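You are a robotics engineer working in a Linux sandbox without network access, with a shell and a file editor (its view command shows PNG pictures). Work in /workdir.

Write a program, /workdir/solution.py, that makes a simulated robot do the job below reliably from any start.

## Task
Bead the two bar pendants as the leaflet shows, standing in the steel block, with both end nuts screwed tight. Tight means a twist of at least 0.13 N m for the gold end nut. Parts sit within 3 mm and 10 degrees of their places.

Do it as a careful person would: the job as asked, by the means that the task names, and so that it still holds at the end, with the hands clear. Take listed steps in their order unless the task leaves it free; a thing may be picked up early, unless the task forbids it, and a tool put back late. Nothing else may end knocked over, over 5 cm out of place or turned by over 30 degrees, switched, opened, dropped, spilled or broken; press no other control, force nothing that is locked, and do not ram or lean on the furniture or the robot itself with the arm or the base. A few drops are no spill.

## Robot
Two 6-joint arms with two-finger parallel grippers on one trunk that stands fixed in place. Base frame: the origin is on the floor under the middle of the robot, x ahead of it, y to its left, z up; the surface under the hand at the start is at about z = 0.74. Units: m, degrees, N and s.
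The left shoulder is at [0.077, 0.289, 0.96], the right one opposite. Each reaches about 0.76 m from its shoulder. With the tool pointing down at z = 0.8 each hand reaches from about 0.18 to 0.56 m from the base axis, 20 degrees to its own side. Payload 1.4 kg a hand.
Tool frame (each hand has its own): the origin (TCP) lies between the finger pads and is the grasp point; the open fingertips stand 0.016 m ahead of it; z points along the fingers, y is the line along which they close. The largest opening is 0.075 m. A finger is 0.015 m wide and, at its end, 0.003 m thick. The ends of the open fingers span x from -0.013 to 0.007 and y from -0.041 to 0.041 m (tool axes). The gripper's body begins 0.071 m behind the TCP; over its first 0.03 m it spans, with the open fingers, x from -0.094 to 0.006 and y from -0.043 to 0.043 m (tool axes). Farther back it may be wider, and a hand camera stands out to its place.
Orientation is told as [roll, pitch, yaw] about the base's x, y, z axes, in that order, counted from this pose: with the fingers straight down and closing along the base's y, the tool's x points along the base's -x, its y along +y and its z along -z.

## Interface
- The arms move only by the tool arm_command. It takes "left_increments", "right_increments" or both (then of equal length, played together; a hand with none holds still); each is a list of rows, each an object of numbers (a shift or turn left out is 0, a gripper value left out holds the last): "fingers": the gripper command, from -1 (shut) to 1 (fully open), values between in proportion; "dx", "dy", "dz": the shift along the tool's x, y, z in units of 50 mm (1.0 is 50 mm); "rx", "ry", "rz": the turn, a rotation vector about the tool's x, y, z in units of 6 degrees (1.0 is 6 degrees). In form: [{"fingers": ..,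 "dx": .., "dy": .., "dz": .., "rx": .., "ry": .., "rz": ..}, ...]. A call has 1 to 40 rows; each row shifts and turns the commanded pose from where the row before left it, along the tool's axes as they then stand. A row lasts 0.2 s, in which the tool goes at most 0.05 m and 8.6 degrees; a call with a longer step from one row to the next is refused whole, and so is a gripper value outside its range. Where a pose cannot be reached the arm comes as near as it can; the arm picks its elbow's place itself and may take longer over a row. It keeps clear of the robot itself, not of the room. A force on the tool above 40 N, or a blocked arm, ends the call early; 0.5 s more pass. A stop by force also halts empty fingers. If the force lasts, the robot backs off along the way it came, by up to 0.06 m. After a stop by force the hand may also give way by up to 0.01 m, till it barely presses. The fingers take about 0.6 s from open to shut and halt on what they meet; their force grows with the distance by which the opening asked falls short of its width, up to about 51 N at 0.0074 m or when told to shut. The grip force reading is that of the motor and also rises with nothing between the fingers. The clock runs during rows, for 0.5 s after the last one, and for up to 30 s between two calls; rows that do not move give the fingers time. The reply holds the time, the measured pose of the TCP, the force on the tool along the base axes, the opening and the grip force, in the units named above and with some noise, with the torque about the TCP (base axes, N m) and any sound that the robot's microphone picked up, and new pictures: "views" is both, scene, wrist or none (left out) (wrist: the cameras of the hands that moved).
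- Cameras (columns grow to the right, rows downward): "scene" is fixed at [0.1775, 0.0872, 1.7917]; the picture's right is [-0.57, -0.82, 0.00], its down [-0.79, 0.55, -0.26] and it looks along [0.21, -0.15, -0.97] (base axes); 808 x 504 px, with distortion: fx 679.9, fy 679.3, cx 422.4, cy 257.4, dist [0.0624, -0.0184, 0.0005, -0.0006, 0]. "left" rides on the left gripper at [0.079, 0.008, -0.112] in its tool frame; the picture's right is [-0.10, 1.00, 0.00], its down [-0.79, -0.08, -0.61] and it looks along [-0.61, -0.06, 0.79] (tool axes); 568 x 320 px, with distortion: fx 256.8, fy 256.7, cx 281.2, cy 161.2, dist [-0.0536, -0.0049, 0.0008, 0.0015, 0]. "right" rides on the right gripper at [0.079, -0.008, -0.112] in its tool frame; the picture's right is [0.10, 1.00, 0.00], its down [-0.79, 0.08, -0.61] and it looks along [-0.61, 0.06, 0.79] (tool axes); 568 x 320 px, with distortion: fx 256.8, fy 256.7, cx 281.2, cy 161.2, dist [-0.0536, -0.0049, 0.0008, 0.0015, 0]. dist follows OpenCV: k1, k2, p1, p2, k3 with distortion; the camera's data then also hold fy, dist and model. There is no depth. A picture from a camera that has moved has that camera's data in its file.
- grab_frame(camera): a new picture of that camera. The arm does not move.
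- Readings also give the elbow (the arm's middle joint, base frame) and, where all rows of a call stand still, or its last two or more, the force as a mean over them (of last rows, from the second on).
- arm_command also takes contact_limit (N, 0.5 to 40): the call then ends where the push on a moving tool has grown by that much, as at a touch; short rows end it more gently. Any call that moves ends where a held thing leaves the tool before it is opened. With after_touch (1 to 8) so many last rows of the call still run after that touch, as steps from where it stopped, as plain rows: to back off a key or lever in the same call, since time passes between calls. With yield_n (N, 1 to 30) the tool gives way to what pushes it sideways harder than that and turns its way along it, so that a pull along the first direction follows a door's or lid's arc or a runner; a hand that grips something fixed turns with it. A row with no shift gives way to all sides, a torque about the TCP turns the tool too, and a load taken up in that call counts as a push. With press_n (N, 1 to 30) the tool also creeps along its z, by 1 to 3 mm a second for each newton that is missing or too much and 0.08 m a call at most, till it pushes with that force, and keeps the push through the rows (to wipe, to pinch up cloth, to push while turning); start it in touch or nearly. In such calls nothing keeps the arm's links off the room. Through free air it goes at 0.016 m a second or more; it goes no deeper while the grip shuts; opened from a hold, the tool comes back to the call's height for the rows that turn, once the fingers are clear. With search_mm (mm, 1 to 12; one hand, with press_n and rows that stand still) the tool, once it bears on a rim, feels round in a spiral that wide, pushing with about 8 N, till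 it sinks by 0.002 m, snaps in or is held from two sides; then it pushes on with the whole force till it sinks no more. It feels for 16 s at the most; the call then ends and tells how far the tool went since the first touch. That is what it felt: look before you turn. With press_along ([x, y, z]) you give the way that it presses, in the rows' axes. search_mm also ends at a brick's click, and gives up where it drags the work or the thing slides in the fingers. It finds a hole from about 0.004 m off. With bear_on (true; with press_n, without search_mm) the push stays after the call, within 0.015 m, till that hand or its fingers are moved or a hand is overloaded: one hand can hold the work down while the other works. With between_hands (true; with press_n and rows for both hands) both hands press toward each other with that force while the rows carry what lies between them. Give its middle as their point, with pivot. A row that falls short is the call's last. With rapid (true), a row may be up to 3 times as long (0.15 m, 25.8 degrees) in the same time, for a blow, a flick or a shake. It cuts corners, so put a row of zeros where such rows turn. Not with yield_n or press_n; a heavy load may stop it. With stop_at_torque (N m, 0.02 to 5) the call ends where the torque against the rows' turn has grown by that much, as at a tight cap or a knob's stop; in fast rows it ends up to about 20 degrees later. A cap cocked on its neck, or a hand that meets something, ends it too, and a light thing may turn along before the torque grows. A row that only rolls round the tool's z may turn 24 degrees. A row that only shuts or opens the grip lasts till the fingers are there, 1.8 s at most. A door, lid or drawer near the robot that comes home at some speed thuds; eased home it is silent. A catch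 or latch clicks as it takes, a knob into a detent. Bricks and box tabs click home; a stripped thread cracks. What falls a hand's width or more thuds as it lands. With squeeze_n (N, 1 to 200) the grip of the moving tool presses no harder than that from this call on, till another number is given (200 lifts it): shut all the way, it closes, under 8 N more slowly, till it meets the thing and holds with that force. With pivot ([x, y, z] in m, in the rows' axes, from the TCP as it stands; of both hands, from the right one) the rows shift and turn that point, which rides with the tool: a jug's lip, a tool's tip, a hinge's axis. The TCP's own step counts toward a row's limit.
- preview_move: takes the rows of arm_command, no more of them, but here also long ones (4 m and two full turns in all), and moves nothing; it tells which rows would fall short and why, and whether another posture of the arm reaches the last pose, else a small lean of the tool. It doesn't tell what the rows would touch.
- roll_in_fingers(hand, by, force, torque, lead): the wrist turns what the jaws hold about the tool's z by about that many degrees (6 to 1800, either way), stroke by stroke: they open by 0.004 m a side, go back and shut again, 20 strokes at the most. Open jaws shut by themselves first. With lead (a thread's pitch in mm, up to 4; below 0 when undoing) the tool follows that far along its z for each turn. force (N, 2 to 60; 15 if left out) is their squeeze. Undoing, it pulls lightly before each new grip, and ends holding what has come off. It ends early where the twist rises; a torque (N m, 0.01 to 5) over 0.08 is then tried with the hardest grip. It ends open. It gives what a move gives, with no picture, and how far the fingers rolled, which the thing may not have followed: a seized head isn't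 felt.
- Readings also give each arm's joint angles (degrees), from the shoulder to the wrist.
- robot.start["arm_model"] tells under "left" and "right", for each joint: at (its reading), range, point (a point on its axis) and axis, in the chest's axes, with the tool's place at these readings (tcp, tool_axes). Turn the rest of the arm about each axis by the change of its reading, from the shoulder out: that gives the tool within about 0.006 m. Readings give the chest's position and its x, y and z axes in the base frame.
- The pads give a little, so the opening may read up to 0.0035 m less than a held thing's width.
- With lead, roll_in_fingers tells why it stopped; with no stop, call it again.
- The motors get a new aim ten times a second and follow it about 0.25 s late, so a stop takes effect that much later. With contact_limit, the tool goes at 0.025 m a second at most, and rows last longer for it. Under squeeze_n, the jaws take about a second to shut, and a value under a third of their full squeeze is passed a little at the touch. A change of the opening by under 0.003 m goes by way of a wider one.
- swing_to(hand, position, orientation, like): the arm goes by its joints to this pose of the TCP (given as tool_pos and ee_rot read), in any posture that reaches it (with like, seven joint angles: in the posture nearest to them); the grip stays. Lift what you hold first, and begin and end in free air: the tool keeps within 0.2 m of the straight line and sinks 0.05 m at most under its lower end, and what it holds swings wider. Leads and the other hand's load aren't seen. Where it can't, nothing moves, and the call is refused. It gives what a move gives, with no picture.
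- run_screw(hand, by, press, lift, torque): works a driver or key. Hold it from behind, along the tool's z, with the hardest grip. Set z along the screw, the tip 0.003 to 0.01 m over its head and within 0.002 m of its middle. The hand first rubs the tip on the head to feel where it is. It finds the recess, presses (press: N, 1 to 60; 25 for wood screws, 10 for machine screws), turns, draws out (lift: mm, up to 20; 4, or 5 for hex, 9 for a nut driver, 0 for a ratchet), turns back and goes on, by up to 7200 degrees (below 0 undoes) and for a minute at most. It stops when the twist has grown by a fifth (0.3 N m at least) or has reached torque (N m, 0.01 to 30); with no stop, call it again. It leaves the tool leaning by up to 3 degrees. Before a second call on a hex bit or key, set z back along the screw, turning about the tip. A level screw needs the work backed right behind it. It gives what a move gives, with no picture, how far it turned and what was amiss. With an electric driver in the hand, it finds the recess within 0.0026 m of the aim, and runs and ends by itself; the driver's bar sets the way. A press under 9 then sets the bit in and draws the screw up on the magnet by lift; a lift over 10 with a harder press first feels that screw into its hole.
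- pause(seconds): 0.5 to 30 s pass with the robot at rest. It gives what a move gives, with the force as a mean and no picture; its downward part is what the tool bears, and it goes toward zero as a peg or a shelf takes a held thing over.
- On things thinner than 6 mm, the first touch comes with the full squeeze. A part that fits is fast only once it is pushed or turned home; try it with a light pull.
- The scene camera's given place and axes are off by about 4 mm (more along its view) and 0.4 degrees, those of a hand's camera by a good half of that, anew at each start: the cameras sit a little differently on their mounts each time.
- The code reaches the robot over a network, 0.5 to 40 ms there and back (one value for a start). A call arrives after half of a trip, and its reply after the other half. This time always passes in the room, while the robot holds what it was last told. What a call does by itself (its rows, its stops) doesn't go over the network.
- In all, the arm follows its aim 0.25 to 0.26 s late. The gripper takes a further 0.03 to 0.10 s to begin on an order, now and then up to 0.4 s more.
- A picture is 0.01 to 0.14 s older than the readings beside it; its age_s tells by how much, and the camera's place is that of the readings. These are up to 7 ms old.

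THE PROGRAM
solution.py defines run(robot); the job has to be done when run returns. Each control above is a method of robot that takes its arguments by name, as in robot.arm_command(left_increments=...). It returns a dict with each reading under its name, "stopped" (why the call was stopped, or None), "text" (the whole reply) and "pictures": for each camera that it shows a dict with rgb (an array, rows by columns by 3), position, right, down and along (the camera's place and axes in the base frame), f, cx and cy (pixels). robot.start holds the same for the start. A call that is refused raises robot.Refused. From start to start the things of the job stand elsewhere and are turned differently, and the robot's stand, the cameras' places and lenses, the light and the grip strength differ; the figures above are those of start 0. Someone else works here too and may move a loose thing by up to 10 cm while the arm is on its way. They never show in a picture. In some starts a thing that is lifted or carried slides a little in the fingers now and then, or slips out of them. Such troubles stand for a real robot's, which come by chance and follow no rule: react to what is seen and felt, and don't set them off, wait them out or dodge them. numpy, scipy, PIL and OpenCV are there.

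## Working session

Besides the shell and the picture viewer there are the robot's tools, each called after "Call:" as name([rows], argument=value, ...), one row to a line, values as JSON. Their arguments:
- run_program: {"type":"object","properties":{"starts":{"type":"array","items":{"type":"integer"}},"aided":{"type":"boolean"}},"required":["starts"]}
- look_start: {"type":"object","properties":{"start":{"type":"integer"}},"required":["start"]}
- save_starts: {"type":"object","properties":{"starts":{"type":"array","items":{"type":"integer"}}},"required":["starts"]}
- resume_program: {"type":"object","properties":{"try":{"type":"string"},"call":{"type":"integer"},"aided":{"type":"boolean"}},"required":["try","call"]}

Start 0 reads:
t: 0.0
left_tool_pos: [0.3184, 0.1018, 0.9747]
left_ee_rot: [-0.1, -0.3, -0.2]
left_force: [0.5, -1.0, -0.9]
left_moment: [0.02, -0.03, 0.02]
left_opening: 0.0752
left_grip_force: 0.1
left_joint angles: [33.3, 19.5, 0.0, 82.8, 77.5, 90.1, 33.1]
left_elbow: [0.1505, 0.2416, 1.2108]
right_tool_pos: [0.2602, -0.4685, 0.9737]
right_ee_rot: [-0.6, 0.0, -0.4]
right_force: [0.7, 0.5, -1.1]
right_moment: [-0.04, -0.02, 0.04]
right_opening: 0.0751
right_grip_force: 0.1
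right_joint angles: [-34.4, 5.1, 0.0, 100.7, 73.9, 90.5, -34.0]
right_elbow: [0.0965, -0.3256, 1.2206]
chest position: [0.0002, 0.0002, 0.9599]
chest axes: [[1.0, -0.0002, 0.0], [0.0002, 1.0, 0.0], [0.0, 0.0, 1.0]]
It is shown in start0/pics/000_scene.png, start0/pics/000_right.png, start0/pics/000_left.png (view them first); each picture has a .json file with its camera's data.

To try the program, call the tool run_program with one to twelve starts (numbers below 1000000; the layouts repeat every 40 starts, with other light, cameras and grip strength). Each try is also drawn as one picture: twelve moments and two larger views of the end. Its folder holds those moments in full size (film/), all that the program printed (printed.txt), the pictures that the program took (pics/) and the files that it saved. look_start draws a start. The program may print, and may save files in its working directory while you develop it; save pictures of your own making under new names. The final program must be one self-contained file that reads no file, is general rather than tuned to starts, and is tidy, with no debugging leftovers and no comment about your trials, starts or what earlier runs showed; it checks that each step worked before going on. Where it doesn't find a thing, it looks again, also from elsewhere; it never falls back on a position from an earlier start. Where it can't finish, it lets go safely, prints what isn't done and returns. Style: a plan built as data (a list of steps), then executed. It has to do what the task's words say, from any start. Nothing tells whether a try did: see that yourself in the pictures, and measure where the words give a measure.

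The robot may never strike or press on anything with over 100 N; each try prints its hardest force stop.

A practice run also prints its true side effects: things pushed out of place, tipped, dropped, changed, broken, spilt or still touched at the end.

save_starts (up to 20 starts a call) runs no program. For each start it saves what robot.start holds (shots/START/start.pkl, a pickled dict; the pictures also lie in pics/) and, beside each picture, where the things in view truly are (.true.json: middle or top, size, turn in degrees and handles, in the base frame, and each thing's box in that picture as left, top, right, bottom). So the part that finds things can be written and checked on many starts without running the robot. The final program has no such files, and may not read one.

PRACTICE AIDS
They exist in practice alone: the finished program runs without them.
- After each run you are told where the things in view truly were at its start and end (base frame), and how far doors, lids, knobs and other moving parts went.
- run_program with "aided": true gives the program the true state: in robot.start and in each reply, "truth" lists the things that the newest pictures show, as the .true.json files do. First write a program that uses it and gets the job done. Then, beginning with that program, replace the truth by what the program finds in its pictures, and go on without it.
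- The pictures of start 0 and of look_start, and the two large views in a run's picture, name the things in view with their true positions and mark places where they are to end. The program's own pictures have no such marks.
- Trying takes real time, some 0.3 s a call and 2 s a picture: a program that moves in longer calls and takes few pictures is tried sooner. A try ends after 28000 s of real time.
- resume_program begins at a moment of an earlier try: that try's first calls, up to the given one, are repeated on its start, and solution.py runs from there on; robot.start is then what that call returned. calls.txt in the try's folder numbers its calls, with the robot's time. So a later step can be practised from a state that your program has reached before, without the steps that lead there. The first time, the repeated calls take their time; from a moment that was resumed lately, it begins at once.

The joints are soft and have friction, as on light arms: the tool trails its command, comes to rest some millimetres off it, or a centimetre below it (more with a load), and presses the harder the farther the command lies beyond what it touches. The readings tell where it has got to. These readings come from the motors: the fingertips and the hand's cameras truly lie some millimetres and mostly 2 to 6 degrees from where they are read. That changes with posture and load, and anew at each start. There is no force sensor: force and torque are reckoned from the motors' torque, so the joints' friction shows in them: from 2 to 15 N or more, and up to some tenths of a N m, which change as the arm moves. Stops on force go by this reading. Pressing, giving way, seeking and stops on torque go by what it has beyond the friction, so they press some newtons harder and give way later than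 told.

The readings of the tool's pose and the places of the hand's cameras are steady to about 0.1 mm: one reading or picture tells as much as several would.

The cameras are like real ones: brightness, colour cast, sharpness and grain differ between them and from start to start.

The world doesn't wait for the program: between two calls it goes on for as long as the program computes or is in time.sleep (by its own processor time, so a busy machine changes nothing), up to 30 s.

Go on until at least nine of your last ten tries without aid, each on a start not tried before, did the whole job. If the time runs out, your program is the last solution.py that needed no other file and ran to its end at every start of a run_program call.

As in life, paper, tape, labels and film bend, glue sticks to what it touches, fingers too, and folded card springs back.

```bash
cd /workdir; ls -laR . | head -50; cat start0/pics/*.json; nproc; python3 -V
```

```text
.:
total 16
drwxr-xr-x  4 agent agent 4096 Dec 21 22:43 .
drwxr-xr-x 22 root  root  4096 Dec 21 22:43 ..
drwxr-xr-x  2 agent agent 4096 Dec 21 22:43 pics
drwxr-xr-x  3 agent agent 4096 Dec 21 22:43 start0

./pics:
total 8
drwxr-xr-x 2 agent agent 4096 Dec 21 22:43 .
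drwxr-xr-x 4 agent agent 4096 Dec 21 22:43 ..

./start0:
total 12
drwxr-xr-x 3 agent agent 4096 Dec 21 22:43 .
drwxr-xr-x 4 agent agent 4096 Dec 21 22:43 ..
drwxr-xr-x 2 agent agent 4096 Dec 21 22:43 pics

./start0/pics:
total 952
drwxr-xr-x 2 agent agent   4096 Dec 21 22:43 .
drwxr-xr-x 3 agent agent   4096 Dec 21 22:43 ..
-rw-r--r-- 1 agent agent    278 Jan  1  1970 000_left.json
-rw-r--r-- 1 agent agent 235295 Jan  1  1970 000_left.png
-rw-r--r-- 1 agent agent    278 Jan  1  1970 000_right.json
-rw-r--r-- 1 agent agent 225236 Jan  1  1970 000_right.png
-rw-r--r-- 1 agent agent    275 Jan  1  1970 000_scene.json
-rw-r--r-- 1 agent agent 490877 Jan  1  1970 000_scene.png
{"position": [0.2388, 0.1104, 1.0871], "right": [0.1032, 0.9947, -0.0015], "down": [0.7841, -0.0803, 0.6154], "along": [0.612, -0.0647, -0.7882], "f": 256.8, "cx": 281.2, "cy": 161.2, "fy": 256.7, "dist": [-0.0536, -0.0049, 0.0008, 0.0015, 0], "model": "radial", "age_s": 0.033}{"position": [0.1806, -0.4742, 1.0858], "right": [-0.0883, 0.996, -0.0109], "down": [0.7885, 0.0766, 0.6102], "along": [0.6086, 0.0453, -0.7922], "f": 256.8, "cx": 281.2, "cy": 161.2, "fy": 256.7, "dist": [-0.0536, -0.0049, 0.0008, 0.0015, 0], "model": "radial", "age_s": 0.041}{"position": [0.1775, 0.0872, 1.7917], "right": [-0.5704, -0.8214, 0.0], "down": [-0.794, 0.5515, -0.2557], "along": [0.21, -0.1459, -0.9668], "f": 679.9, "cx": 422.4, "cy": 257.4, "fy": 679.3, "dist": [0.0624, -0.0184, 0.0005, -0.0006, 0], "model": "radial", "age_s": 0.034}2
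Python 3.13.15
```

View /workdir/start0/pics/000_scene.png

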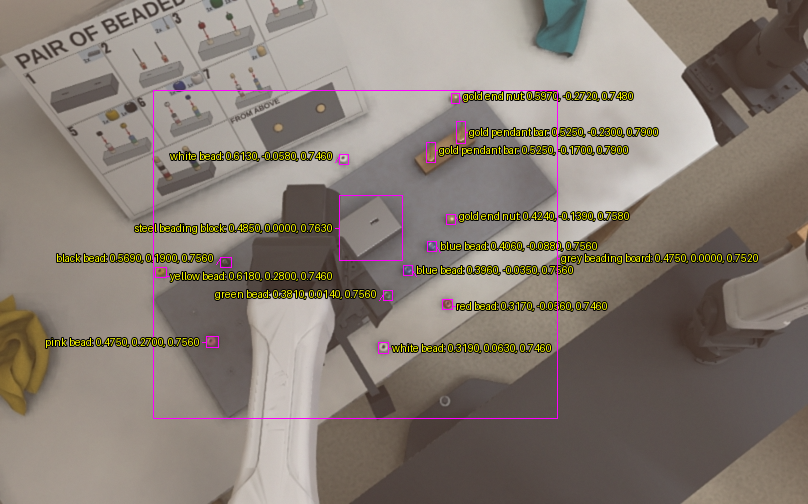

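View /workdir/start0/pics/000_right.png

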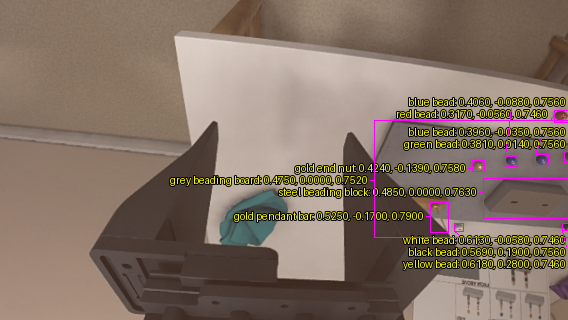

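View /workdir/start0/pics/000_left.png

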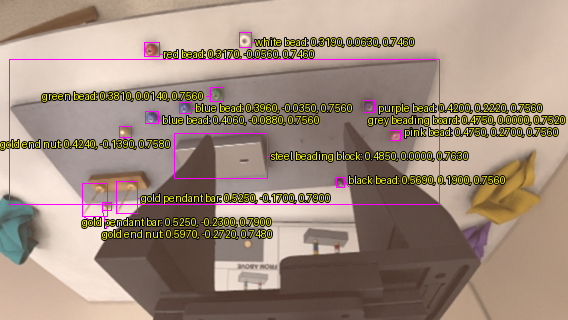

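Call:
save_starts(starts=[0,1,2,3,4,5,6,7,8,9,10,11,12,13,14,15,16,17,18,19])

```text
shots/0: start.pkl, pics/000_scene.true.json, pics/000_right.true.json, pics/000_left.true.json
shots/1: start.pkl, pics/000_scene.true.json, pics/000_right.true.json, pics/000_left.true.json
shots/2: start.pkl, pics/000_scene.true.json, pics/000_right.true.json, pics/000_left.true.json
shots/3: start.pkl, pics/000_scene.true.json, pics/000_right.true.json, pics/000_left.true.json
shots/4: start.pkl, pics/000_scene.true.json, pics/000_right.true.json, pics/000_left.true.json
shots/5: start.pkl, pics/000_scene.true.json, pics/000_right.true.json, pics/000_left.true.json
shots/6: start.pkl, pics/000_scene.true.json, pics/000_right.true.json, pics/000_left.true.json
shots/7: start.pkl, pics/000_scene.true.json, pics/000_right.true.json, pics/000_left.true.json
shots/8: start.pkl, pics/000_scene.true.json, pics/000_right.true.json, pics/000_left.true.json
shots/9: start.pkl, pics/000_scene.true.json, pics/000_right.true.json, pics/000_left.true.json
shots/10: start.pkl, pics/000_scene.true.json, pics/000_right.true.json, pics/000_left.true.json
shots/11: start.pkl, pics/000_scene.true.json, pics/000_right.true.json, pics/000_left.true.json
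shots/12: start.pkl, pics/000_scene.true.json, pics/000_right.true.json, pics/000_left.true.json
shots/13: start.pkl, pics/000_scene.true.json, pics/000_right.true.json, pics/000_left.true.json
shots/14: start.pkl, pics/000_scene.true.json, pics/000_right.true.json, pics/000_left.true.json
shots/15: start.pkl, pics/000_scene.true.json, pics/000_right.true.json, pics/000_left.true.json
shots/16: start.pkl, pics/000_scene.true.json, pics/000_right.true.json, pics/000_left.true.json
shots/17: start.pkl, pics/000_scene.true.json, pics/000_right.true.json, pics/000_left.true.json
shots/18: start.pkl, pics/000_scene.true.json, pics/000_right.true.json, pics/000_left.true.json
shots/19: start.pkl, pics/000_scene.true.json, pics/000_right.true.json, pics/000_left.true.json
```

Call:
look_start(start=1)

```text
t: 0.0
left_tool_pos: [0.2973, 0.1534, 0.9739]
left_ee_rot: [0.1, -0.4, -0.4]
left_force: [-0.1, 0.6, -0.5]
left_moment: [0.0, -0.03, 0.02]
left_opening: 0.0752
left_grip_force: 0.1
left_joint angles: [27.7, 9.6, 0.0, 95.5, 74.6, 90.3, 27.3]
left_elbow: [0.121, 0.2719, 1.2185]
right_tool_pos: [0.2654, -0.4627, 0.9718]
right_ee_rot: [-1.0, 0.2, -0.5]
right_force: [1.0, 0.0, 0.0]
right_moment: [0.01, 0.0, 0.02]
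right_opening: 0.0748
right_grip_force: 0.0
right_joint angles: [-32.6, 5.3, 0.0, 100.9, 73.4, 91.0, -32.1]
right_elbow: [0.0955, -0.3262, 1.2217]
chest position: [-0.0001, 0.0, 0.9599]
chest axes: [[1.0, -0.0002, 0.0], [0.0002, 1.0, 0.0], [0.0, 0.0, 1.0]]
pictures: runs/002_start1/pics/000_scene.png, runs/002_start1/pics/000_right.png, runs/002_start1/pics/000_left.png
```

```bash
cd /workdir; ls -R shots/0 runs; cat shots/0/pics/000_scene.true.json; python3 -c "
import pickle,pprint
d=pickle.load(open('shots/0/start.pkl','rb'))
for k,v in d.items():
    if k=='pictures':
        for c,p in v.items(): print(c,{a:(b if a!='rgb' else b.shape) for a,b in p.items()})
    else: print(k); pprint.pprint(v,width=160)
"; pip list 2>/dev/null
```

```text
runs:
002_start1

runs/002_start1:
pics

runs/002_start1/pics:
000_left.json
000_left.png
000_right.json
000_right.png
000_scene.json
000_scene.png

shots/0:
pics
start.pkl

shots/0/pics:
000_left.json
000_left.png
000_left.true.json
000_right.json
000_right.png
000_right.true.json
000_scene.json
000_scene.png
000_scene.true.json
{"time_s": 0.0, "things": [{"name": "gold pendant bar", "centre": [0.525, -0.17, 0.79], "size": [0.014, 0.014, 0.076], "yaw": -90.0, "tilt": 0, "foot_top_z": [0.752, 0.828], "box": [426, 142, 435, 162]}, {"name": "red bead", "centre": [0.317, -0.056, 0.746], "size": [0.015, 0.015, 0.012], "yaw": 160.0, "tilt": 0, "foot_top_z": [0.74, 0.752], "box": [442, 299, 452, 309]}, {"name": "white bead", "centre": [0.613, -0.058, 0.746], "size": [0.015, 0.015, 0.012], "yaw": 157.0, "tilt": 0, "foot_top_z": [0.74, 0.752], "box": [339, 154, 348, 164]}, {"name": "black bead", "centre": [0.569, 0.19, 0.756], "size": [0.015, 0.015, 0.012], "yaw": -10.0, "tilt": 0, "foot_top_z": [0.75, 0.762], "box": [220, 257, 231, 267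]}, {"name": "white bead", "centre": [0.319, 0.063, 0.746], "size": [0.015, 0.015, 0.012], "yaw": -89.0, "tilt": 0, "foot_top_z": [0.74, 0.752], "box": [378, 342, 388, 353]}, {"name": "gold pendant bar", "centre": [0.525, -0.23, 0.79], "size": [0.014, 0.014, 0.076], "yaw": -90.0, "tilt": 0, "foot_top_z": [0.752, 0.828], "box": [456, 121, 465, 143]}, {"name": "green bead", "centre": [0.381, 0.014, 0.756], "size": [0.015, 0.015, 0.012], "yaw": -43.0, "tilt": 0, "foot_top_z": [0.75, 0.762], "box": [383, 290, 392, 300]}, {"name": "blue bead", "centre": [0.396, -0.035, 0.756], "size": [0.015, 0.015, 0.012], "yaw": 72.0, "tilt": 0, "foot_top_z": [0.75, 0.762], "box": [403, 265, 412, 275]}, {"name": "yellow bead", "centre": [0.618, 0.28, 0.746], "size": [0.015, 0.015, 0.012], "yaw": 27.0, "tilt": 0, "foot_top_z": [0.74, 0.752], "box": [155, 267, 166, 277]}, {"name": "blue bead", "centre": [0.406, -0.088, 0.756], "size": [0.015, 0.015, 0.012], "yaw": -42.0, "tilt": 0, "foot_top_z": [0.75, 0.762], "box": [427, 241, 436, 251]}, {"name": "gold end nut", "centre": [0.424, -0.139, 0.758], "size": [0.013, 0.013, 0.016], "yaw": -21.0, "tilt": 0, "foot_top_z": [0.75, 0.766], "box": [446, 214, 455, 224]}, {"name": "gold end nut", "centre": [0.597, -0.272, 0.748], "size": [0.013, 0.013, 0.016], "yaw": 168.0, "tilt": 0, "foot_top_z": [0.74, 0.756], "box": [451, 93, 459, 103]}, {"name": "purple bead", "centre": [0.42, 0.222, 0.756], "size": [0.015, 0.015, 0.012], "yaw": -90.0, "tilt": 0, "foot_top_z": [0.75, 0.762]}, {"name": "steel beading block", "centre": [0.485, 0.0, 0.763], "size": [0.13, 0.064, 0.026], "yaw": -90.0, "tilt": 0, "foot_top_z": [0.75, 0.776], "box": [339, 195, 402, 260]}, {"name": "grey beading board", "centre": [0.475, 0.0, 0.752], "size": [0.62, 0.22, 0.024], "yaw": -90.0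, "tilt": 0, "foot_top_z": [0.74, 0.764], "box": [153, 90, 557, 418]}, {"name": "pink bead", "centre": [0.475, 0.27, 0.756], "size": [0.015, 0.015, 0.012], "yaw": -90.0, "tilt": 0, "foot_top_z": [0.75, 0.762], "box": [206, 336, 218, 347]}]}stopped
None
text
('t: 0.0\n'
 'left_tool_pos: [0.3184, 0.1018, 0.9747]\n'
 'left_ee_rot: [-0.1, -0.3, -0.2]\n'
 'left_force: [0.5, -1.0, -0.9]\n'
 'left_moment: [0.02, -0.03, 0.02]\n'
 'left_opening: 0.0752\n'
 'left_grip_force: 0.1\n'
 'left_joint angles: [33.3, 19.5, 0.0, 82.8, 77.5, 90.1, 33.1]\n'
 'left_elbow: [0.1505, 0.2416, 1.2108]\n'
 'right_tool_pos: [0.2602, -0.4685, 0.9737]\n'
 'right_ee_rot: [-0.6, 0.0, -0.4]\n'
 'right_force: [0.7, 0.5, -1.1]\n'
 'right_moment: [-0.04, -0.02, 0.04]\n'
 'right_opening: 0.0751\n'
 'right_grip_force: 0.1\n'
 'right_joint angles: [-34.4, 5.1, 0.0, 100.7, 73.9, 90.5, -34.0]\n'
 'right_elbow: [0.0965, -0.3256, 1.2206]\n'
 'chest position: [0.0002, 0.0002, 0.9599]\n'
 'chest axes: [[1.0, -0.0002, 0.0], [0.0002, 1.0, 0.0], [0.0, 0.0, 1.0]]')
t
0.0
left_tool_pos
[0.3184, 0.1018, 0.9747]
left_ee_rot
[-0.1, -0.3, -0.2]
left_force
[0.5, -1.0, -0.9]
left_moment
[0.02, -0.03, 0.02]
left_opening
0.0752
left_grip_force
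0.1
left_joint angles
[33.3, 19.5, 0.0, 82.8, 77.5, 90.1, 33.1]
left_elbow
[0.1505, 0.2416, 1.2108]
right_tool_pos
[0.2602, -0.4685, 0.9737]
right_ee_rot
[-0.6, 0.0, -0.4]
right_force
[0.7, 0.5, -1.1]
right_moment
[-0.04, -0.02, 0.04]
right_opening
0.0751
right_grip_force
0.1
right_joint angles
[-34.4, 5.1, 0.0, 100.7, 73.9, 90.5, -34.0]
right_elbow
[0.0965, -0.3256, 1.2206]
chest position
[0.0002, 0.0002, 0.9599]
chest axes
[[1.0, -0.0002, 0.0], [0.0002, 1.0, 0.0], [0.0, 0.0, 1.0]]
scene {'position': array([0.1775, 0.0872, 1.7917]), 'right': array([-0.5704, -0.8214,  0.    ]), 'down': array([-0.794 ,  0.5515, -0.2557]), 'along': array([ 0.21  , -0.1459, -0.9668]), 'f': 679.9, 'cx': 422.4, 'cy': 257.4, 'fy': 679.3, 'dist': array([ 0.0624, -0.0184,  0.0005, -0.0006,  0.    ]), 'model': 'radial', 'age_s': 0.034, 'rgb': (504, 808, 3)}
right {'position': array([ 0.1806, -0.4742,  1.0858]), 'right': array([-0.0883,  0.996 , -0.0109]), 'down': array([0.7885, 0.0766, 0.6102]), 'along': array([ 0.6086,  0.0453, -0.7922]), 'f': 256.8, 'cx': 281.2, 'cy': 161.2, 'fy': 256.7, 'dist': array([-0.0536, -0.0049,  0.0008,  0.0015,  0.    ]), 'model': 'radial', 'age_s': 0.041, 'rgb': (320, 568, 3)}
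left {'position': array([0.2388, 0.1104, 1.0871]), 'right': array([ 0.1032,  0.9947, -0.0015]), 'down': array([ 0.7841, -0.0803,  0.6154]), 'along': array([ 0.612 , -0.0647, -0.7882]), 'f': 256.8, 'cx': 281.2, 'cy': 161.2, 'fy': 256.7, 'dist': array([-0.0536, -0.0049,  0.0008,  0.0015,  0.    ]), 'model': 'radial', 'age_s': 0.033, 'rgb': (320, 568, 3)}
arm_model
{'left': {'at': [33.27, 19.53, 0.0, 82.77, 77.45, 90.09, 33.07],
          'axis': [[0.0, 0.0, -1.0],
                   [0.5486, 0.8361, 0.0],
                   [0.0, 0.0, 0.0],
                   [0.5486, 0.8361, 0.0],
                   [0.5486, 0.8361, 0.0],
                   [0.8361, -0.5486, 0.0043],
                   [-0.0045, 0.0011, 1.0]],
          'point': [[0.06, 0.3, -0.0409],
                    [0.0767, 0.289, 0.0],
                    [0.0767, 0.289, 0.0],
                    [0.1505, 0.2406, 0.2488],
                    [0.3613, 0.1023, 0.2552],
                    [0.3946, 0.0804, 0.1814],
                    [0.3617, 0.1021, 0.1459]],
          'range': [[-148.0, 173.0], [-88.0, 118.0], [0.0, 0.0], [2.0, 175.0], [-88.0, 88.0], [2.0, 178.0], [-118.0, 118.0]],
          'slides': [False, False, False, False, False, False, False],
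          'tcp': [0.3183, 0.1021, 0.0148],
          'tool_axes': [[-1.0, 0.0035, -0.0045], [0.0035, 1.0, -0.0011], [0.0045, -0.0011, -1.0]]},
 'right': {'at': [-34.39, 5.13, 0.0, 100.68, 73.9, 90.5, -33.97],
           'axis': [[0.0, 0.0, 1.0],
                    [0.5648, 0.8252, 0.0],
                    [0.0, 0.0, 0.0],
                    [0.5648, 0.8252, 0.0],
                    [0.5648, 0.8252, 0.0],
                    [-0.8252, 0.5648, -0.0051],
                    [-0.0008, -0.0101, -1.0]],
           'point': [[0.06, -0.3, -0.0409],
                     [0.0765, -0.3113, 0.0],
                     [0.0765, -0.3113, 0.0],
                     [0.096, -0.3246, 0.2629],
                     [0.304, -0.467, 0.2539],
                     [0.3369, -0.4895, 0.1801],
                     [0.3043, -0.4676, 0.1446]],
           'range': [[-148.0, 173.0], [-88.0, 118.0], [0.0, 0.0], [2.0, 175.0], [-88.0, 88.0], [2.0, 178.0], [-118.0, 118.0]],
           'slides': [False, False, False, False, False, False, False],
           'tcp': [0.2602, -0.4686, 0.0137],
           'tool_axes': [[-1.0, 0.0073, 0.0007], [0.0073, 0.9999, -0.0101], [-0.0008, -0.0101, -1.0]]}}
```

View /workdir/runs/002_start1/pics/000_scene.png

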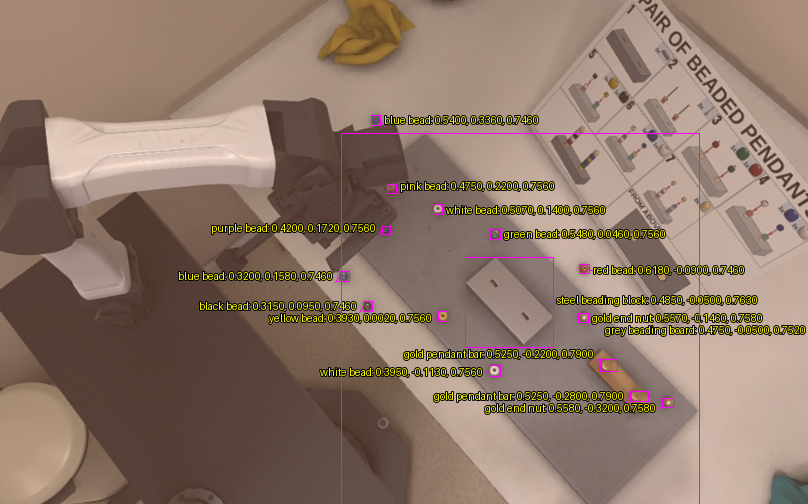

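```bash
cd /workdir; mkdir -p tmp; cat > tmp/mont.py <<'E'
import cv2,pickle,numpy as np
for b in range(0,20,6):
    ims=[]
    for s in range(b,min(b+6,20)):
        d=pickle.load(open(f'shots/{s}/start.pkl','rb'))
        im=cv2.resize(d['pictures']['scene']['rgb'][...,::-1].copy(),(808,504))
        cv2.putText(im,str(s),(10,30),0,1,(0,255,0),2)
        print(s,d['pictures']['scene']['rgb'].shape,d['pictures']['scene']['position'],d['pictures']['scene']['f'],d['pictures']['left']['rgb'].shape,d['pictures']['left']['f'],d['left_tool_pos'],d['right_tool_pos'],d['chest position'])
        ims.append(im)
    while len(ims)<6: ims.append(ims[0]*0)
    cv2.imwrite(f'tmp/m{b}.png',np.vstack([np.hstack(ims[i:i+2]) for i in (0,2,4)]))
E
python3 tmp/mont.py
```

```text
0 (504, 808, 3) [0.1775 0.0872 1.7917] 679.9 (320, 568, 3) 256.8 [0.3184, 0.1018, 0.9747] [0.2602, -0.4685, 0.9737] [0.0002, 0.0002, 0.9599]
1 (504, 808, 3) [ 0.2141 -0.142   1.8229] 690.5 (320, 568, 3) 256.8 [0.2973, 0.1534, 0.9739] [0.2654, -0.4627, 0.9718] [-0.0001, 0.0, 0.9599]
2 (504, 808, 3) [ 0.0609 -0.7133  1.2001] 629.1 (320, 568, 3) 256.8 [0.3408, 0.2015, 0.9738] [0.2661, -0.0777, 1.0129] [0.0001, -0.0001, 0.9599]
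3 (504, 808, 3) [0.2247 0.1651 1.82  ] 677.1 (320, 568, 3) 256.8 [0.3238, 0.2288, 0.9738] [0.2825, -0.4384, 0.9722] [-0.0, -0.0001, 0.96]
4 (504, 808, 3) [ 0.1009 -0.7132  1.335 ] 646.3 (320, 568, 3) 256.8 [0.3105, 0.1277, 0.9736] [0.2959, -0.1538, 0.9958] [0.0001, 0.0001, 0.9599]
5 (504, 808, 3) [ 0.0413 -0.7716  1.1892] 690.5 (320, 568, 3) 256.8 [0.3071, 0.1355, 0.9738] [0.2927, -0.1586, 1.0291] [0.0001, 0.0, 0.9598]
6 (504, 808, 3) [ 0.1583 -0.8774  1.1364] 684.0 (320, 568, 3) 256.8 [0.315, 0.106, 0.9746] [0.2976, -0.1427, 1.016] [0.0, 0.0001, 0.9599]
7 (504, 808, 3) [ 0.1045 -0.0424  1.7841] 690.5 (320, 568, 3) 256.8 [0.2786, 0.4374, 0.972] [0.3608, -0.2425, 0.9738] [-0.0003, -0.0001, 0.9599]
8 (504, 808, 3) [ 0.215  -0.2683  1.743 ] 631.3 (320, 568, 3) 256.8 [0.2992, 0.1515, 1.002] [0.271, -0.4571, 1.0109] [0.0001, 0.0, 0.9601]
9 (504, 808, 3) [ 0.2277 -0.7003  1.4991] 689.2 (320, 568, 3) 256.8 [0.2657, 0.0597, 1.0164] [0.2957, -0.1552, 0.9737] [-0.0, 0.0001, 0.96]
10 (504, 808, 3) [ 0.3892 -0.8464  1.3764] 660.4 (320, 568, 3) 256.8 [0.2548, 0.0981, 1.0147] [0.2674, -0.462, 0.9718] [-0.0, -0.0001, 0.9601]
11 (504, 808, 3) [-0.1235 -0.6091  1.3463] 690.5 (320, 568, 3) 256.8 [0.2951, 0.1466, 0.9735] [0.2965, -0.151, 1.0229] [-0.0, 0.0, 0.9599]
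12 (504, 808, 3) [-0.1112 -0.7384  1.1747] 690.5 (320, 568, 3) 256.8 [0.2825, 0.1797, 1.0021] [0.2964, -0.4093, 0.972] [-0.0, 0.0, 0.96]
13 (504, 808, 3) [ 0.1154 -0.8697  1.2201] 679.8 (320, 568, 3) 256.8 [0.264, 0.077, 0.9739] [0.2914, -0.1628, 1.0262] [-0.0001, 0.0, 0.9601]
14 (504, 808, 3) [ 0.055  -0.0491  1.7501] 690.5 (320, 568, 3) 256.8 [0.3477, 0.2661, 0.9735] [0.2719, -0.0113, 0.9741] [-0.0001, -0.0, 0.9599]
15 (504, 808, 3) [ 0.2495 -0.6192  1.6084] 690.5 (320, 568, 3) 256.8 [0.2981, 0.1503, 0.9741] [0.2614, -0.4685, 0.9725] [0.0001, 0.0002, 0.96]
16 (504, 808, 3) [ 0.0088 -0.028   1.4832] 353.3 (320, 568, 3) 256.8 [0.2654, 0.0621, 0.9751] [0.3389, -0.2029, 0.974] [0.0, 0.0001, 0.9601]
17 (504, 808, 3) [ 0.0168 -0.791   1.1214] 690.5 (320, 568, 3) 256.8 [0.3196, 0.0952, 0.9745] [0.3451, -0.195, 0.974] [-0.0, 0.0001, 0.9601]
18 (504, 808, 3) [ 0.1375 -0.7585  1.2489] 674.7 (320, 568, 3) 256.8 [0.2871, 0.1701, 1.0041] [0.309, -0.1228, 0.9741] [-0.0001, -0.0, 0.9599]
19 (504, 808, 3) [ 0.0588 -0.4807  1.6423] 690.5 (320, 568, 3) 256.8 [0.3027, 0.1377, 1.021] [0.2535, -0.4775, 0.9945] [-0.0001, 0.0001, 0.9599]
```

View /workdir/tmp/m0.png

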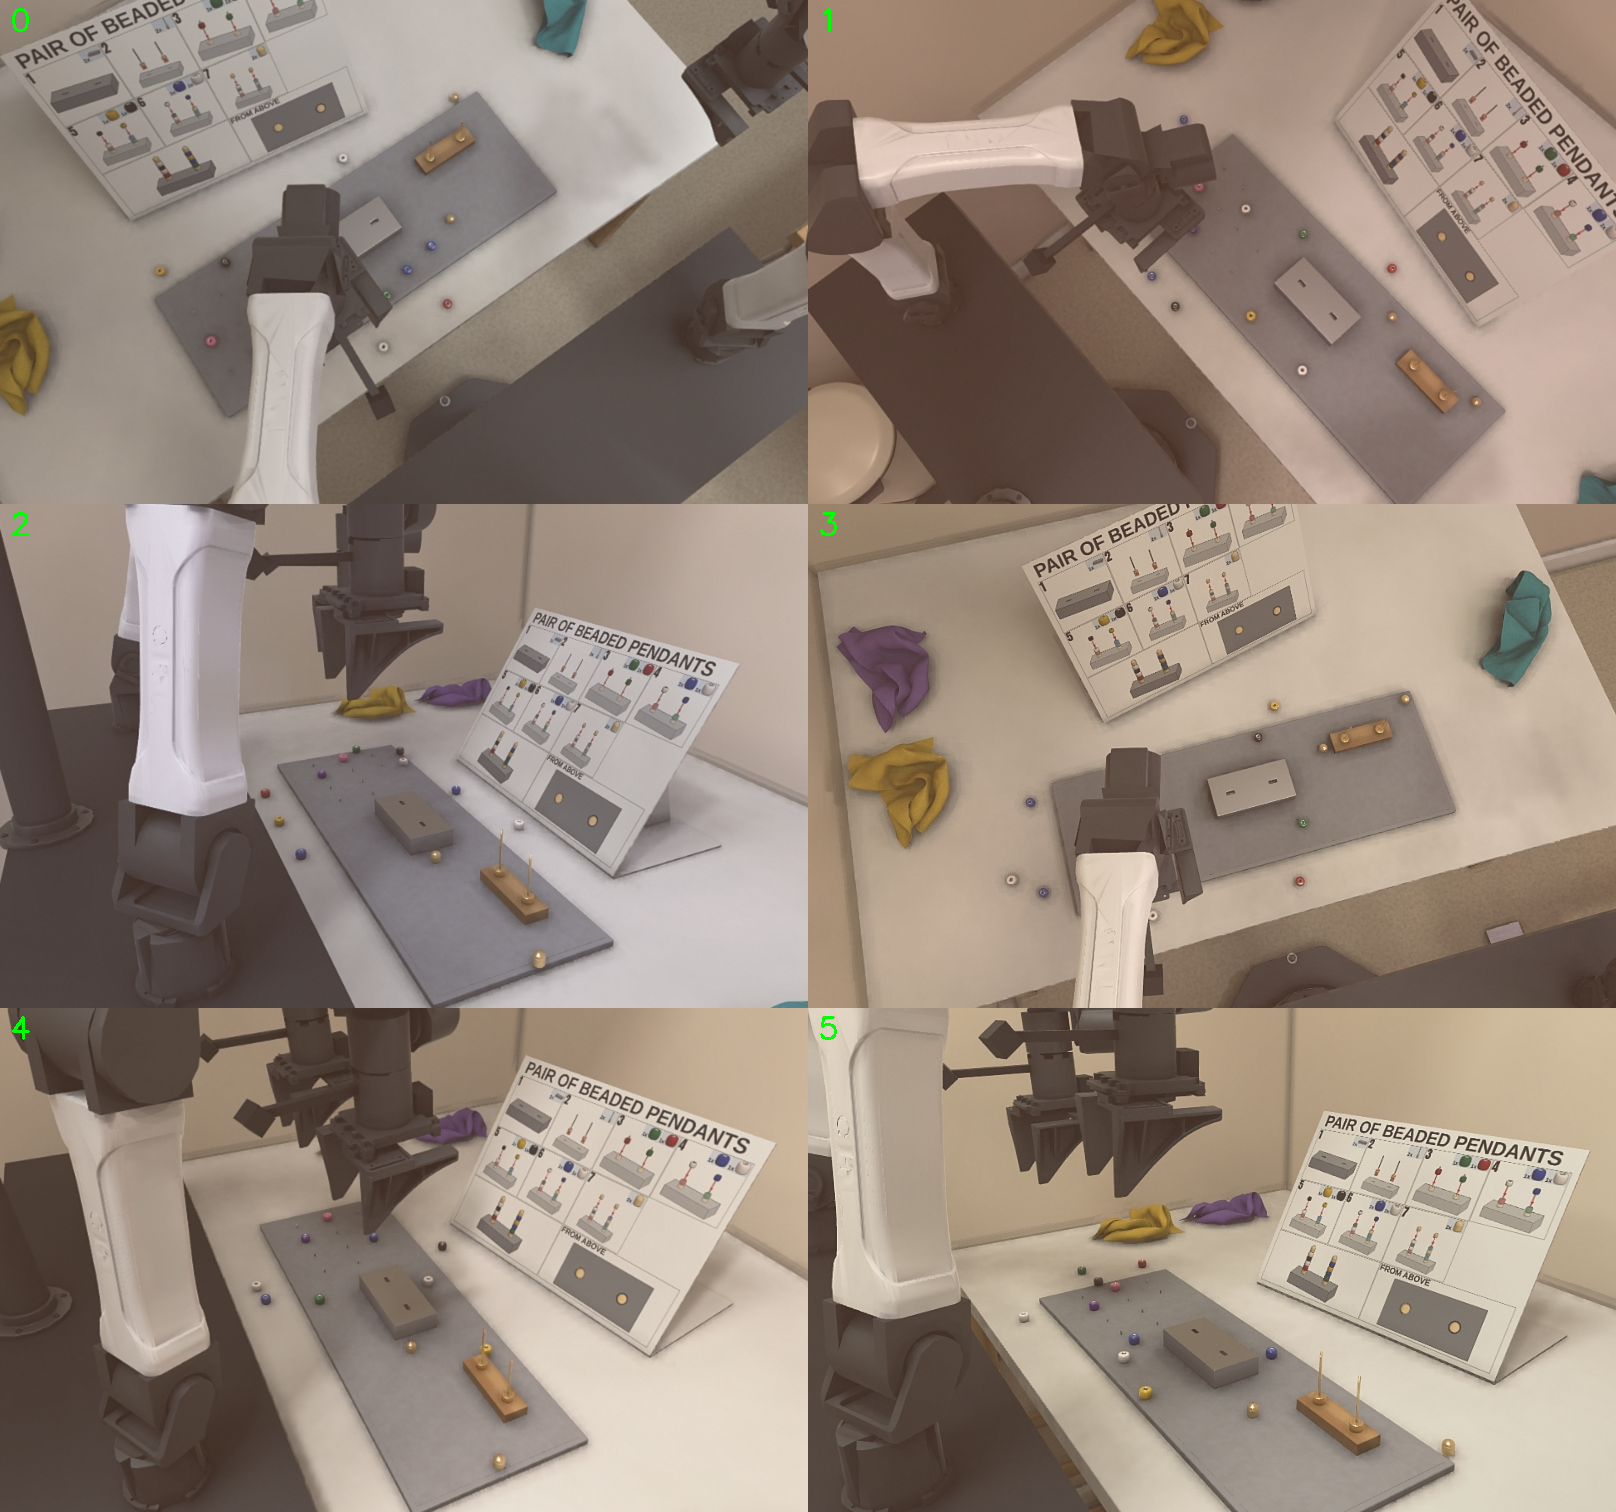

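View /workdir/tmp/m6.png

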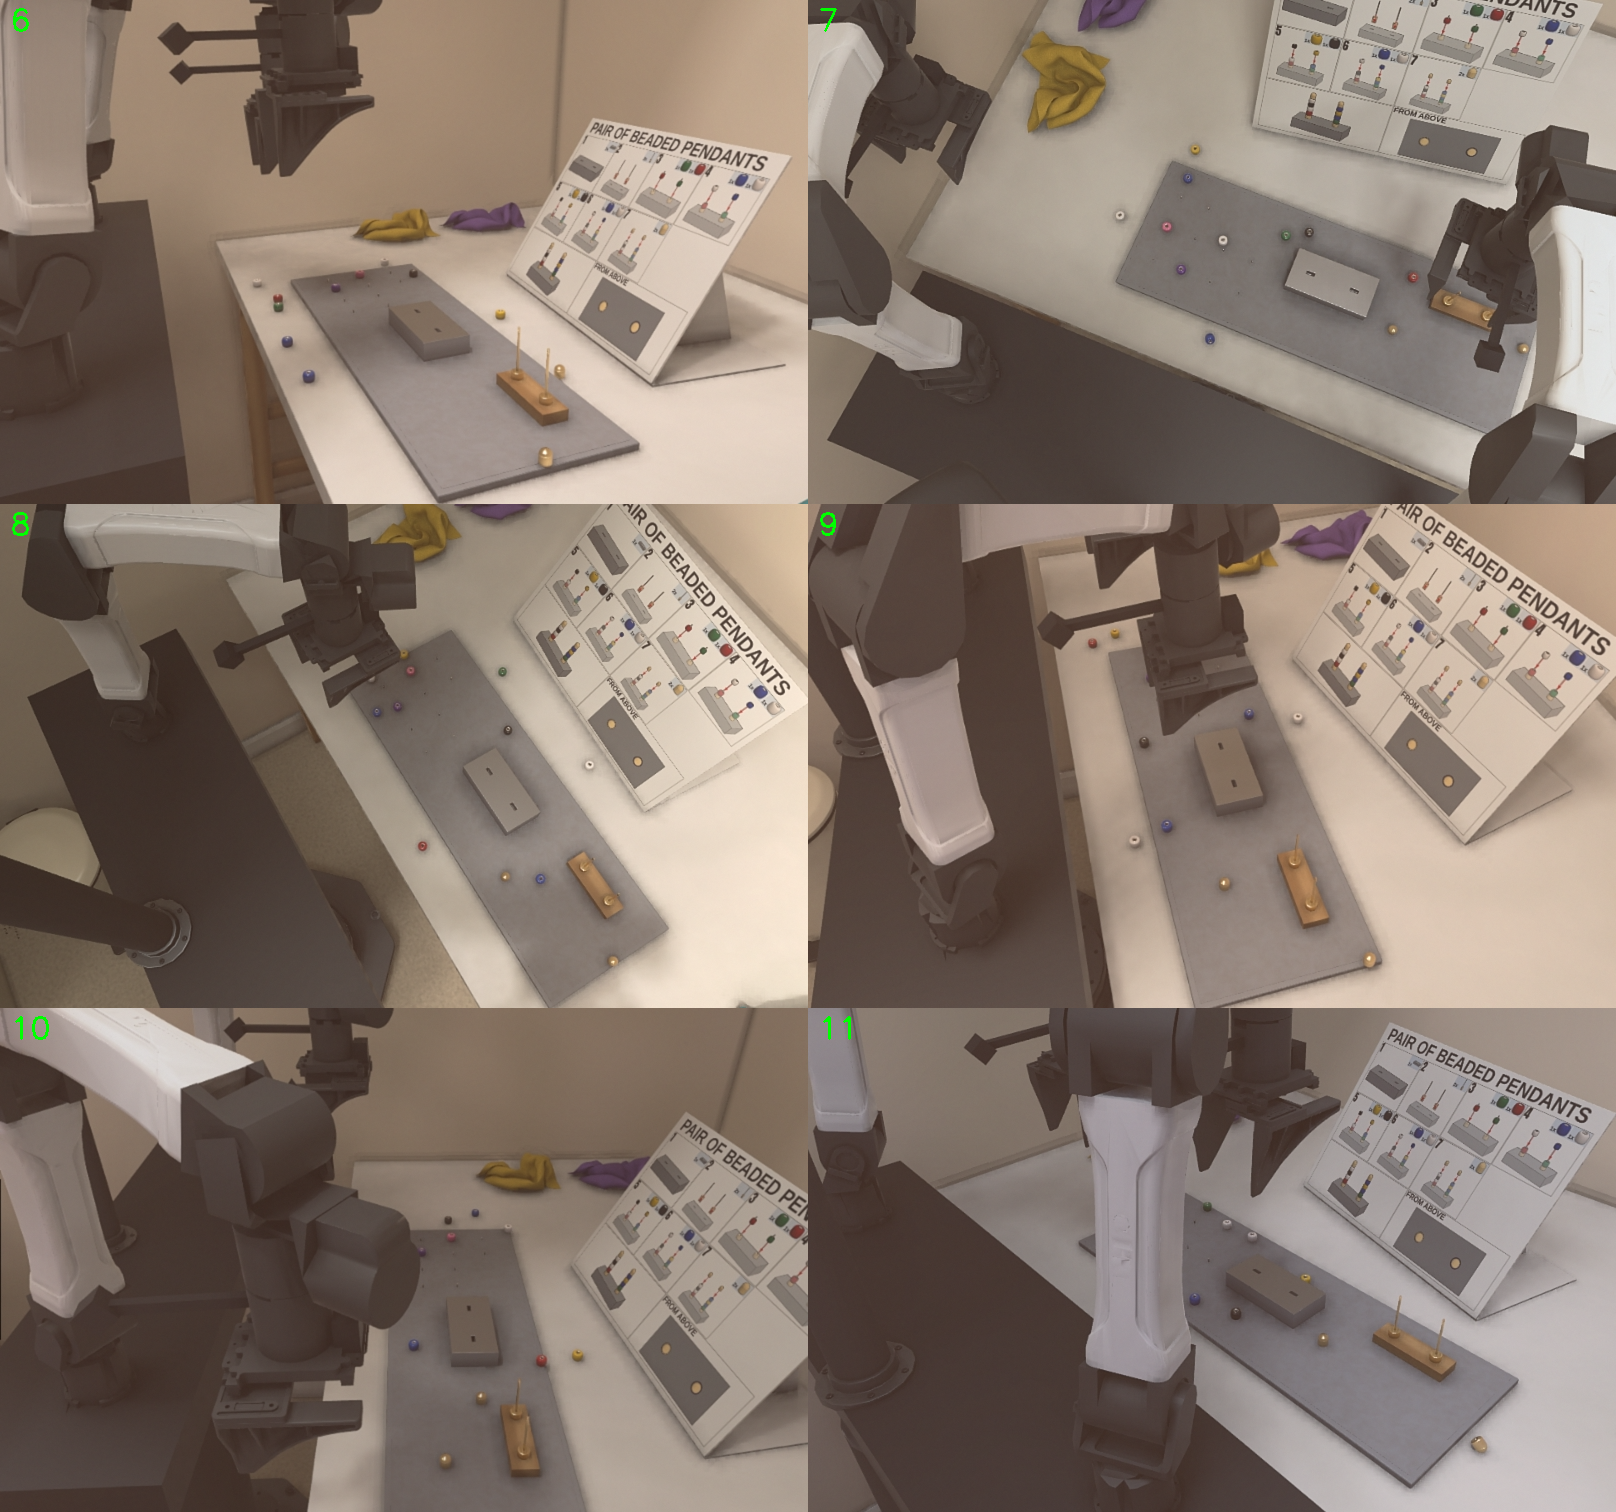

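Call:
save_starts(starts=[20,21,22,23,24,25,26,27,28,29,30,31,32,33,34,35,36,37,38,39])

```text
shots/20: start.pkl, pics/000_scene.true.json, pics/000_right.true.json, pics/000_left.true.json
shots/21: start.pkl, pics/000_scene.true.json, pics/000_right.true.json, pics/000_left.true.json
shots/22: start.pkl, pics/000_scene.true.json, pics/000_right.true.json, pics/000_left.true.json
shots/23: start.pkl, pics/000_scene.true.json, pics/000_right.true.json, pics/000_left.true.json
shots/24: start.pkl, pics/000_scene.true.json, pics/000_right.true.json, pics/000_left.true.json
shots/25: start.pkl, pics/000_scene.true.json, pics/000_right.true.json, pics/000_left.true.json
shots/26: start.pkl, pics/000_scene.true.json, pics/000_right.true.json, pics/000_left.true.json
shots/27: start.pkl, pics/000_scene.true.json, pics/000_right.true.json, pics/000_left.true.json
shots/28: start.pkl, pics/000_scene.true.json, pics/000_right.true.json, pics/000_left.true.json
shots/29: start.pkl, pics/000_scene.true.json, pics/000_right.true.json, pics/000_left.true.json
shots/30: start.pkl, pics/000_scene.true.json, pics/000_right.true.json, pics/000_left.true.json
shots/31: start.pkl, pics/000_scene.true.json, pics/000_right.true.json, pics/000_left.true.json
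shots/32: start.pkl, pics/000_scene.true.json, pics/000_right.true.json, pics/000_left.true.json
shots/33: start.pkl, pics/000_scene.true.json, pics/000_right.true.json, pics/000_left.true.json
shots/34: start.pkl, pics/000_scene.true.json, pics/000_right.true.json, pics/000_left.true.json
shots/35: start.pkl, pics/000_scene.true.json, pics/000_right.true.json, pics/000_left.true.json
shots/36: start.pkl, pics/000_scene.true.json, pics/000_right.true.json, pics/000_left.true.json
shots/37: start.pkl, pics/000_scene.true.json, pics/000_right.true.json, pics/000_left.true.json
shots/38: start.pkl, pics/000_scene.true.json, pics/000_right.true.json, pics/000_left.true.json
shots/39: start.pkl, pics/000_scene.true.json, pics/000_right.true.json, pics/000_left.true.json
```

```bash
cd /workdir; cat > tmp/tab.py <<'E'
import cv2,pickle,numpy as np,json
for s in range(40):
    th={}
    for c in ('scene','left','right'):
        for t in json.load(open(f'shots/{s}/pics/000_{c}.true.json'))['things']:
            th[(t['name'],tuple(t['centre']))]=t
    d=pickle.load(open(f'shots/{s}/start.pkl','rb'))
    print(s, d['pictures']['scene']['position'].round(2), d['pictures']['scene']['f'], ' | '.join(f"{k[0].replace('bead','').replace('gold ','').replace('pendant ','').replace('steel ing ','').replace('grey ing ','').strip()} {k[1][0]:.3f},{k[1][1]:.3f}"+(f",{k[1][2]:.3f},y{t['yaw']:.0f}" if 'board' in k[0] or 'block' in k[0] else '')+(f" TILT{t['tilt']}" if t['tilt'] else '') for k,t in sorted(th.items())))
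E
python3 tmp/tab.py
python3 -c "
import cv2
im=cv2.imread('shots/5/pics/000_scene.png')[90:390,440:800]
cv2.imwrite('tmp/a.png',cv2.resize(im,None,fx=4,fy=4,interpolation=cv2.INTER_CUBIC))
im=cv2.imread('shots/9/pics/000_scene.png')[0:350,470:808]
cv2.imwrite('tmp/b.png',cv2.resize(im,None,fx=4,fy=4,interpolation=cv2.INTER_CUBIC))
"
```

```text
0 [0.18 0.09 1.79] 679.9 black 0.569,0.190 | blue 0.396,-0.035 | blue 0.406,-0.088 | end nut 0.424,-0.139 | end nut 0.597,-0.272 | bar 0.525,-0.230 | bar 0.525,-0.170 | green 0.381,0.014 | board 0.475,0.000,0.752,y-90 | pink 0.475,0.270 | purple 0.420,0.222 | red 0.317,-0.056 | block 0.485,0.000,0.763,y-90 | white 0.319,0.063 | white 0.613,-0.058 | yellow 0.618,0.280
1 [ 0.21 -0.14  1.82] 690.5 black 0.315,0.095 | blue 0.320,0.158 | blue 0.540,0.336 | end nut 0.557,-0.146 | end nut 0.558,-0.320 | bar 0.525,-0.280 | bar 0.525,-0.220 | green 0.548,0.046 | board 0.475,-0.050,0.752,y-90 | pink 0.475,0.220 | purple 0.420,0.172 | red 0.618,-0.090 | block 0.485,-0.050,0.763,y-90 | white 0.395,-0.113 | white 0.507,0.140 | yellow 0.393,0.002
2 [ 0.06 -0.71  1.2 ] 629.1 black 0.480,0.259 | blue 0.224,0.008 | blue 0.506,0.090 | end nut 0.377,-0.091 | end nut 0.387,-0.307 | bar 0.425,-0.230 | bar 0.425,-0.170 | green 0.410,0.300 | board 0.375,0.000,0.752,y-90 | pink 0.375,0.270 | purple 0.320,0.222 | red 0.222,0.210 | block 0.385,0.000,0.763,y-90 | white 0.465,0.211 | white 0.535,-0.050 | yellow 0.220,0.109
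3 [0.22 0.17 1.82] 677.1 black 0.569,0.014 | blue 0.416,0.405 | blue 0.563,0.398 | end nut 0.522,-0.084 | end nut 0.568,-0.243 | bar 0.525,-0.180 | bar 0.525,-0.120 | green 0.411,-0.014 | board 0.475,0.050,0.752,y-90 | pink 0.475,0.320 | purple 0.420,0.272 | red 0.325,0.016 | block 0.485,0.050,0.763,y-90 | white 0.336,0.250 | white 0.448,0.448 | yellow 0.619,-0.030
4 [ 0.1  -0.71  1.34] 646.3 black 0.519,0.067 | blue 0.222,0.054 | blue 0.422,0.126 | end nut 0.364,-0.142 | end nut 0.373,-0.347 | bar 0.425,-0.280 | bar 0.425,-0.220 | green 0.289,0.008 | board 0.375,-0.050,0.752,y-90 | pink 0.375,0.220 | purple 0.320,0.172 | red 0.427,0.338 | block 0.385,-0.050,0.763,y-90 | white 0.218,0.091 | white 0.449,-0.022 | yellow 0.450,-0.189
5 [ 0.04 -0.77  1.19] 690.5 black 0.411,0.205 | blue 0.374,-0.007 | blue 0.505,-0.139 | end nut 0.411,-0.234 | end nut 0.552,-0.386 | bar 0.475,-0.330 | bar 0.475,-0.270 | green 0.415,0.288 | board 0.425,-0.100,0.752,y-90 | pink 0.425,0.170 | purple 0.370,0.122 | red 0.515,0.260 | block 0.435,-0.100,0.763,y-90 | white 0.277,0.162 | white 0.342,-0.045 | yellow 0.328,-0.136
6 [ 0.16 -0.88  1.14] 684.0 black 0.560,0.139 | blue 0.310,-0.029 | blue 0.314,-0.139 | end nut 0.478,-0.405 | end nut 0.598,-0.247 | bar 0.525,-0.330 | bar 0.525,-0.270 | green 0.324,0.100 | board 0.475,-0.100,0.752,y-90 | pink 0.475,0.170 | purple 0.420,0.122 | red 0.330,0.137 | block 0.485,-0.100,0.763,y-90 | white 0.313,0.223 | white 0.546,0.244 | yellow 0.620,-0.057Traceback (most recent call last):
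  File "/workdir/tmp/tab.py", line 8, in <module>
    print(s, d['pictures']['scene']['position'].round(2), d['pictures']['scene']['f'], ' | '.join(f"{k[0].replace('bead','').replace('gold ','').replace('pendant ','').replace('steel ing ','').replace('grey ing ','').strip()} {k[1][0]:.3f},{k[1][1]:.3f}"+(f",{k[1][2]:.3f},y{t['yaw']:.0f}" if 'board' in k[0] or 'block' in k[0] else '')+(f" TILT{t['tilt']}" if t['tilt'] else '') for k,t in sorted(th.items())))
                                                                                       ~~~~~~~~~~^^^^^^^^^^^^^^^^^^^^^^^^^^^^^^^^^^^^^^^^^^^^^^^^^^^^^^^^^^^^^^^^^^^^^^^^^^^^^^^^^^^^^^^^^^^^^^^^^^^^^^^^^^^^^^^^^^^^^^^^^^^^^^^^^^^^^^^^^^^^^^^^^^^^^^^^^^^^^^^^^^^^^^^^^^^^^^^^^^^^^^^^^^^^^^^^^^^^^^^^^^^^^^^^^^^^^^^^^^^^^^^^^^^^^^^^^^^^^^^^^^^^^^^^^^^^^^^^^^^^^^^^^^^^^^^^^^^^^^^^^^^^^^^^^^^^^^^^^^^^^^^^^^^^^^^^^
  File "/workdir/tmp/tab.py", line 8, in <genexpr>
    print(s, d['pictures']['scene']['position'].round(2), d['pictures']['scene']['f'], ' | '.join(f"{k[0].replace('bead','').replace('gold ','').replace('pendant ','').replace('steel ing ','').replace('grey ing ','').strip()} {k[1][0]:.3f},{k[1][1]:.3f}"+(f",{k[1][2]:.3f},y{t['yaw']:.0f}" if 'board' in k[0] or 'block' in k[0] else '')+(f" TILT{t['tilt']}" if t['tilt'] else '') for k,t in sorted(th.items())))
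                                                                                                                                                                                                                                                                                                                                                                         ~^^^^^^^^
KeyError: 'tilt'
```

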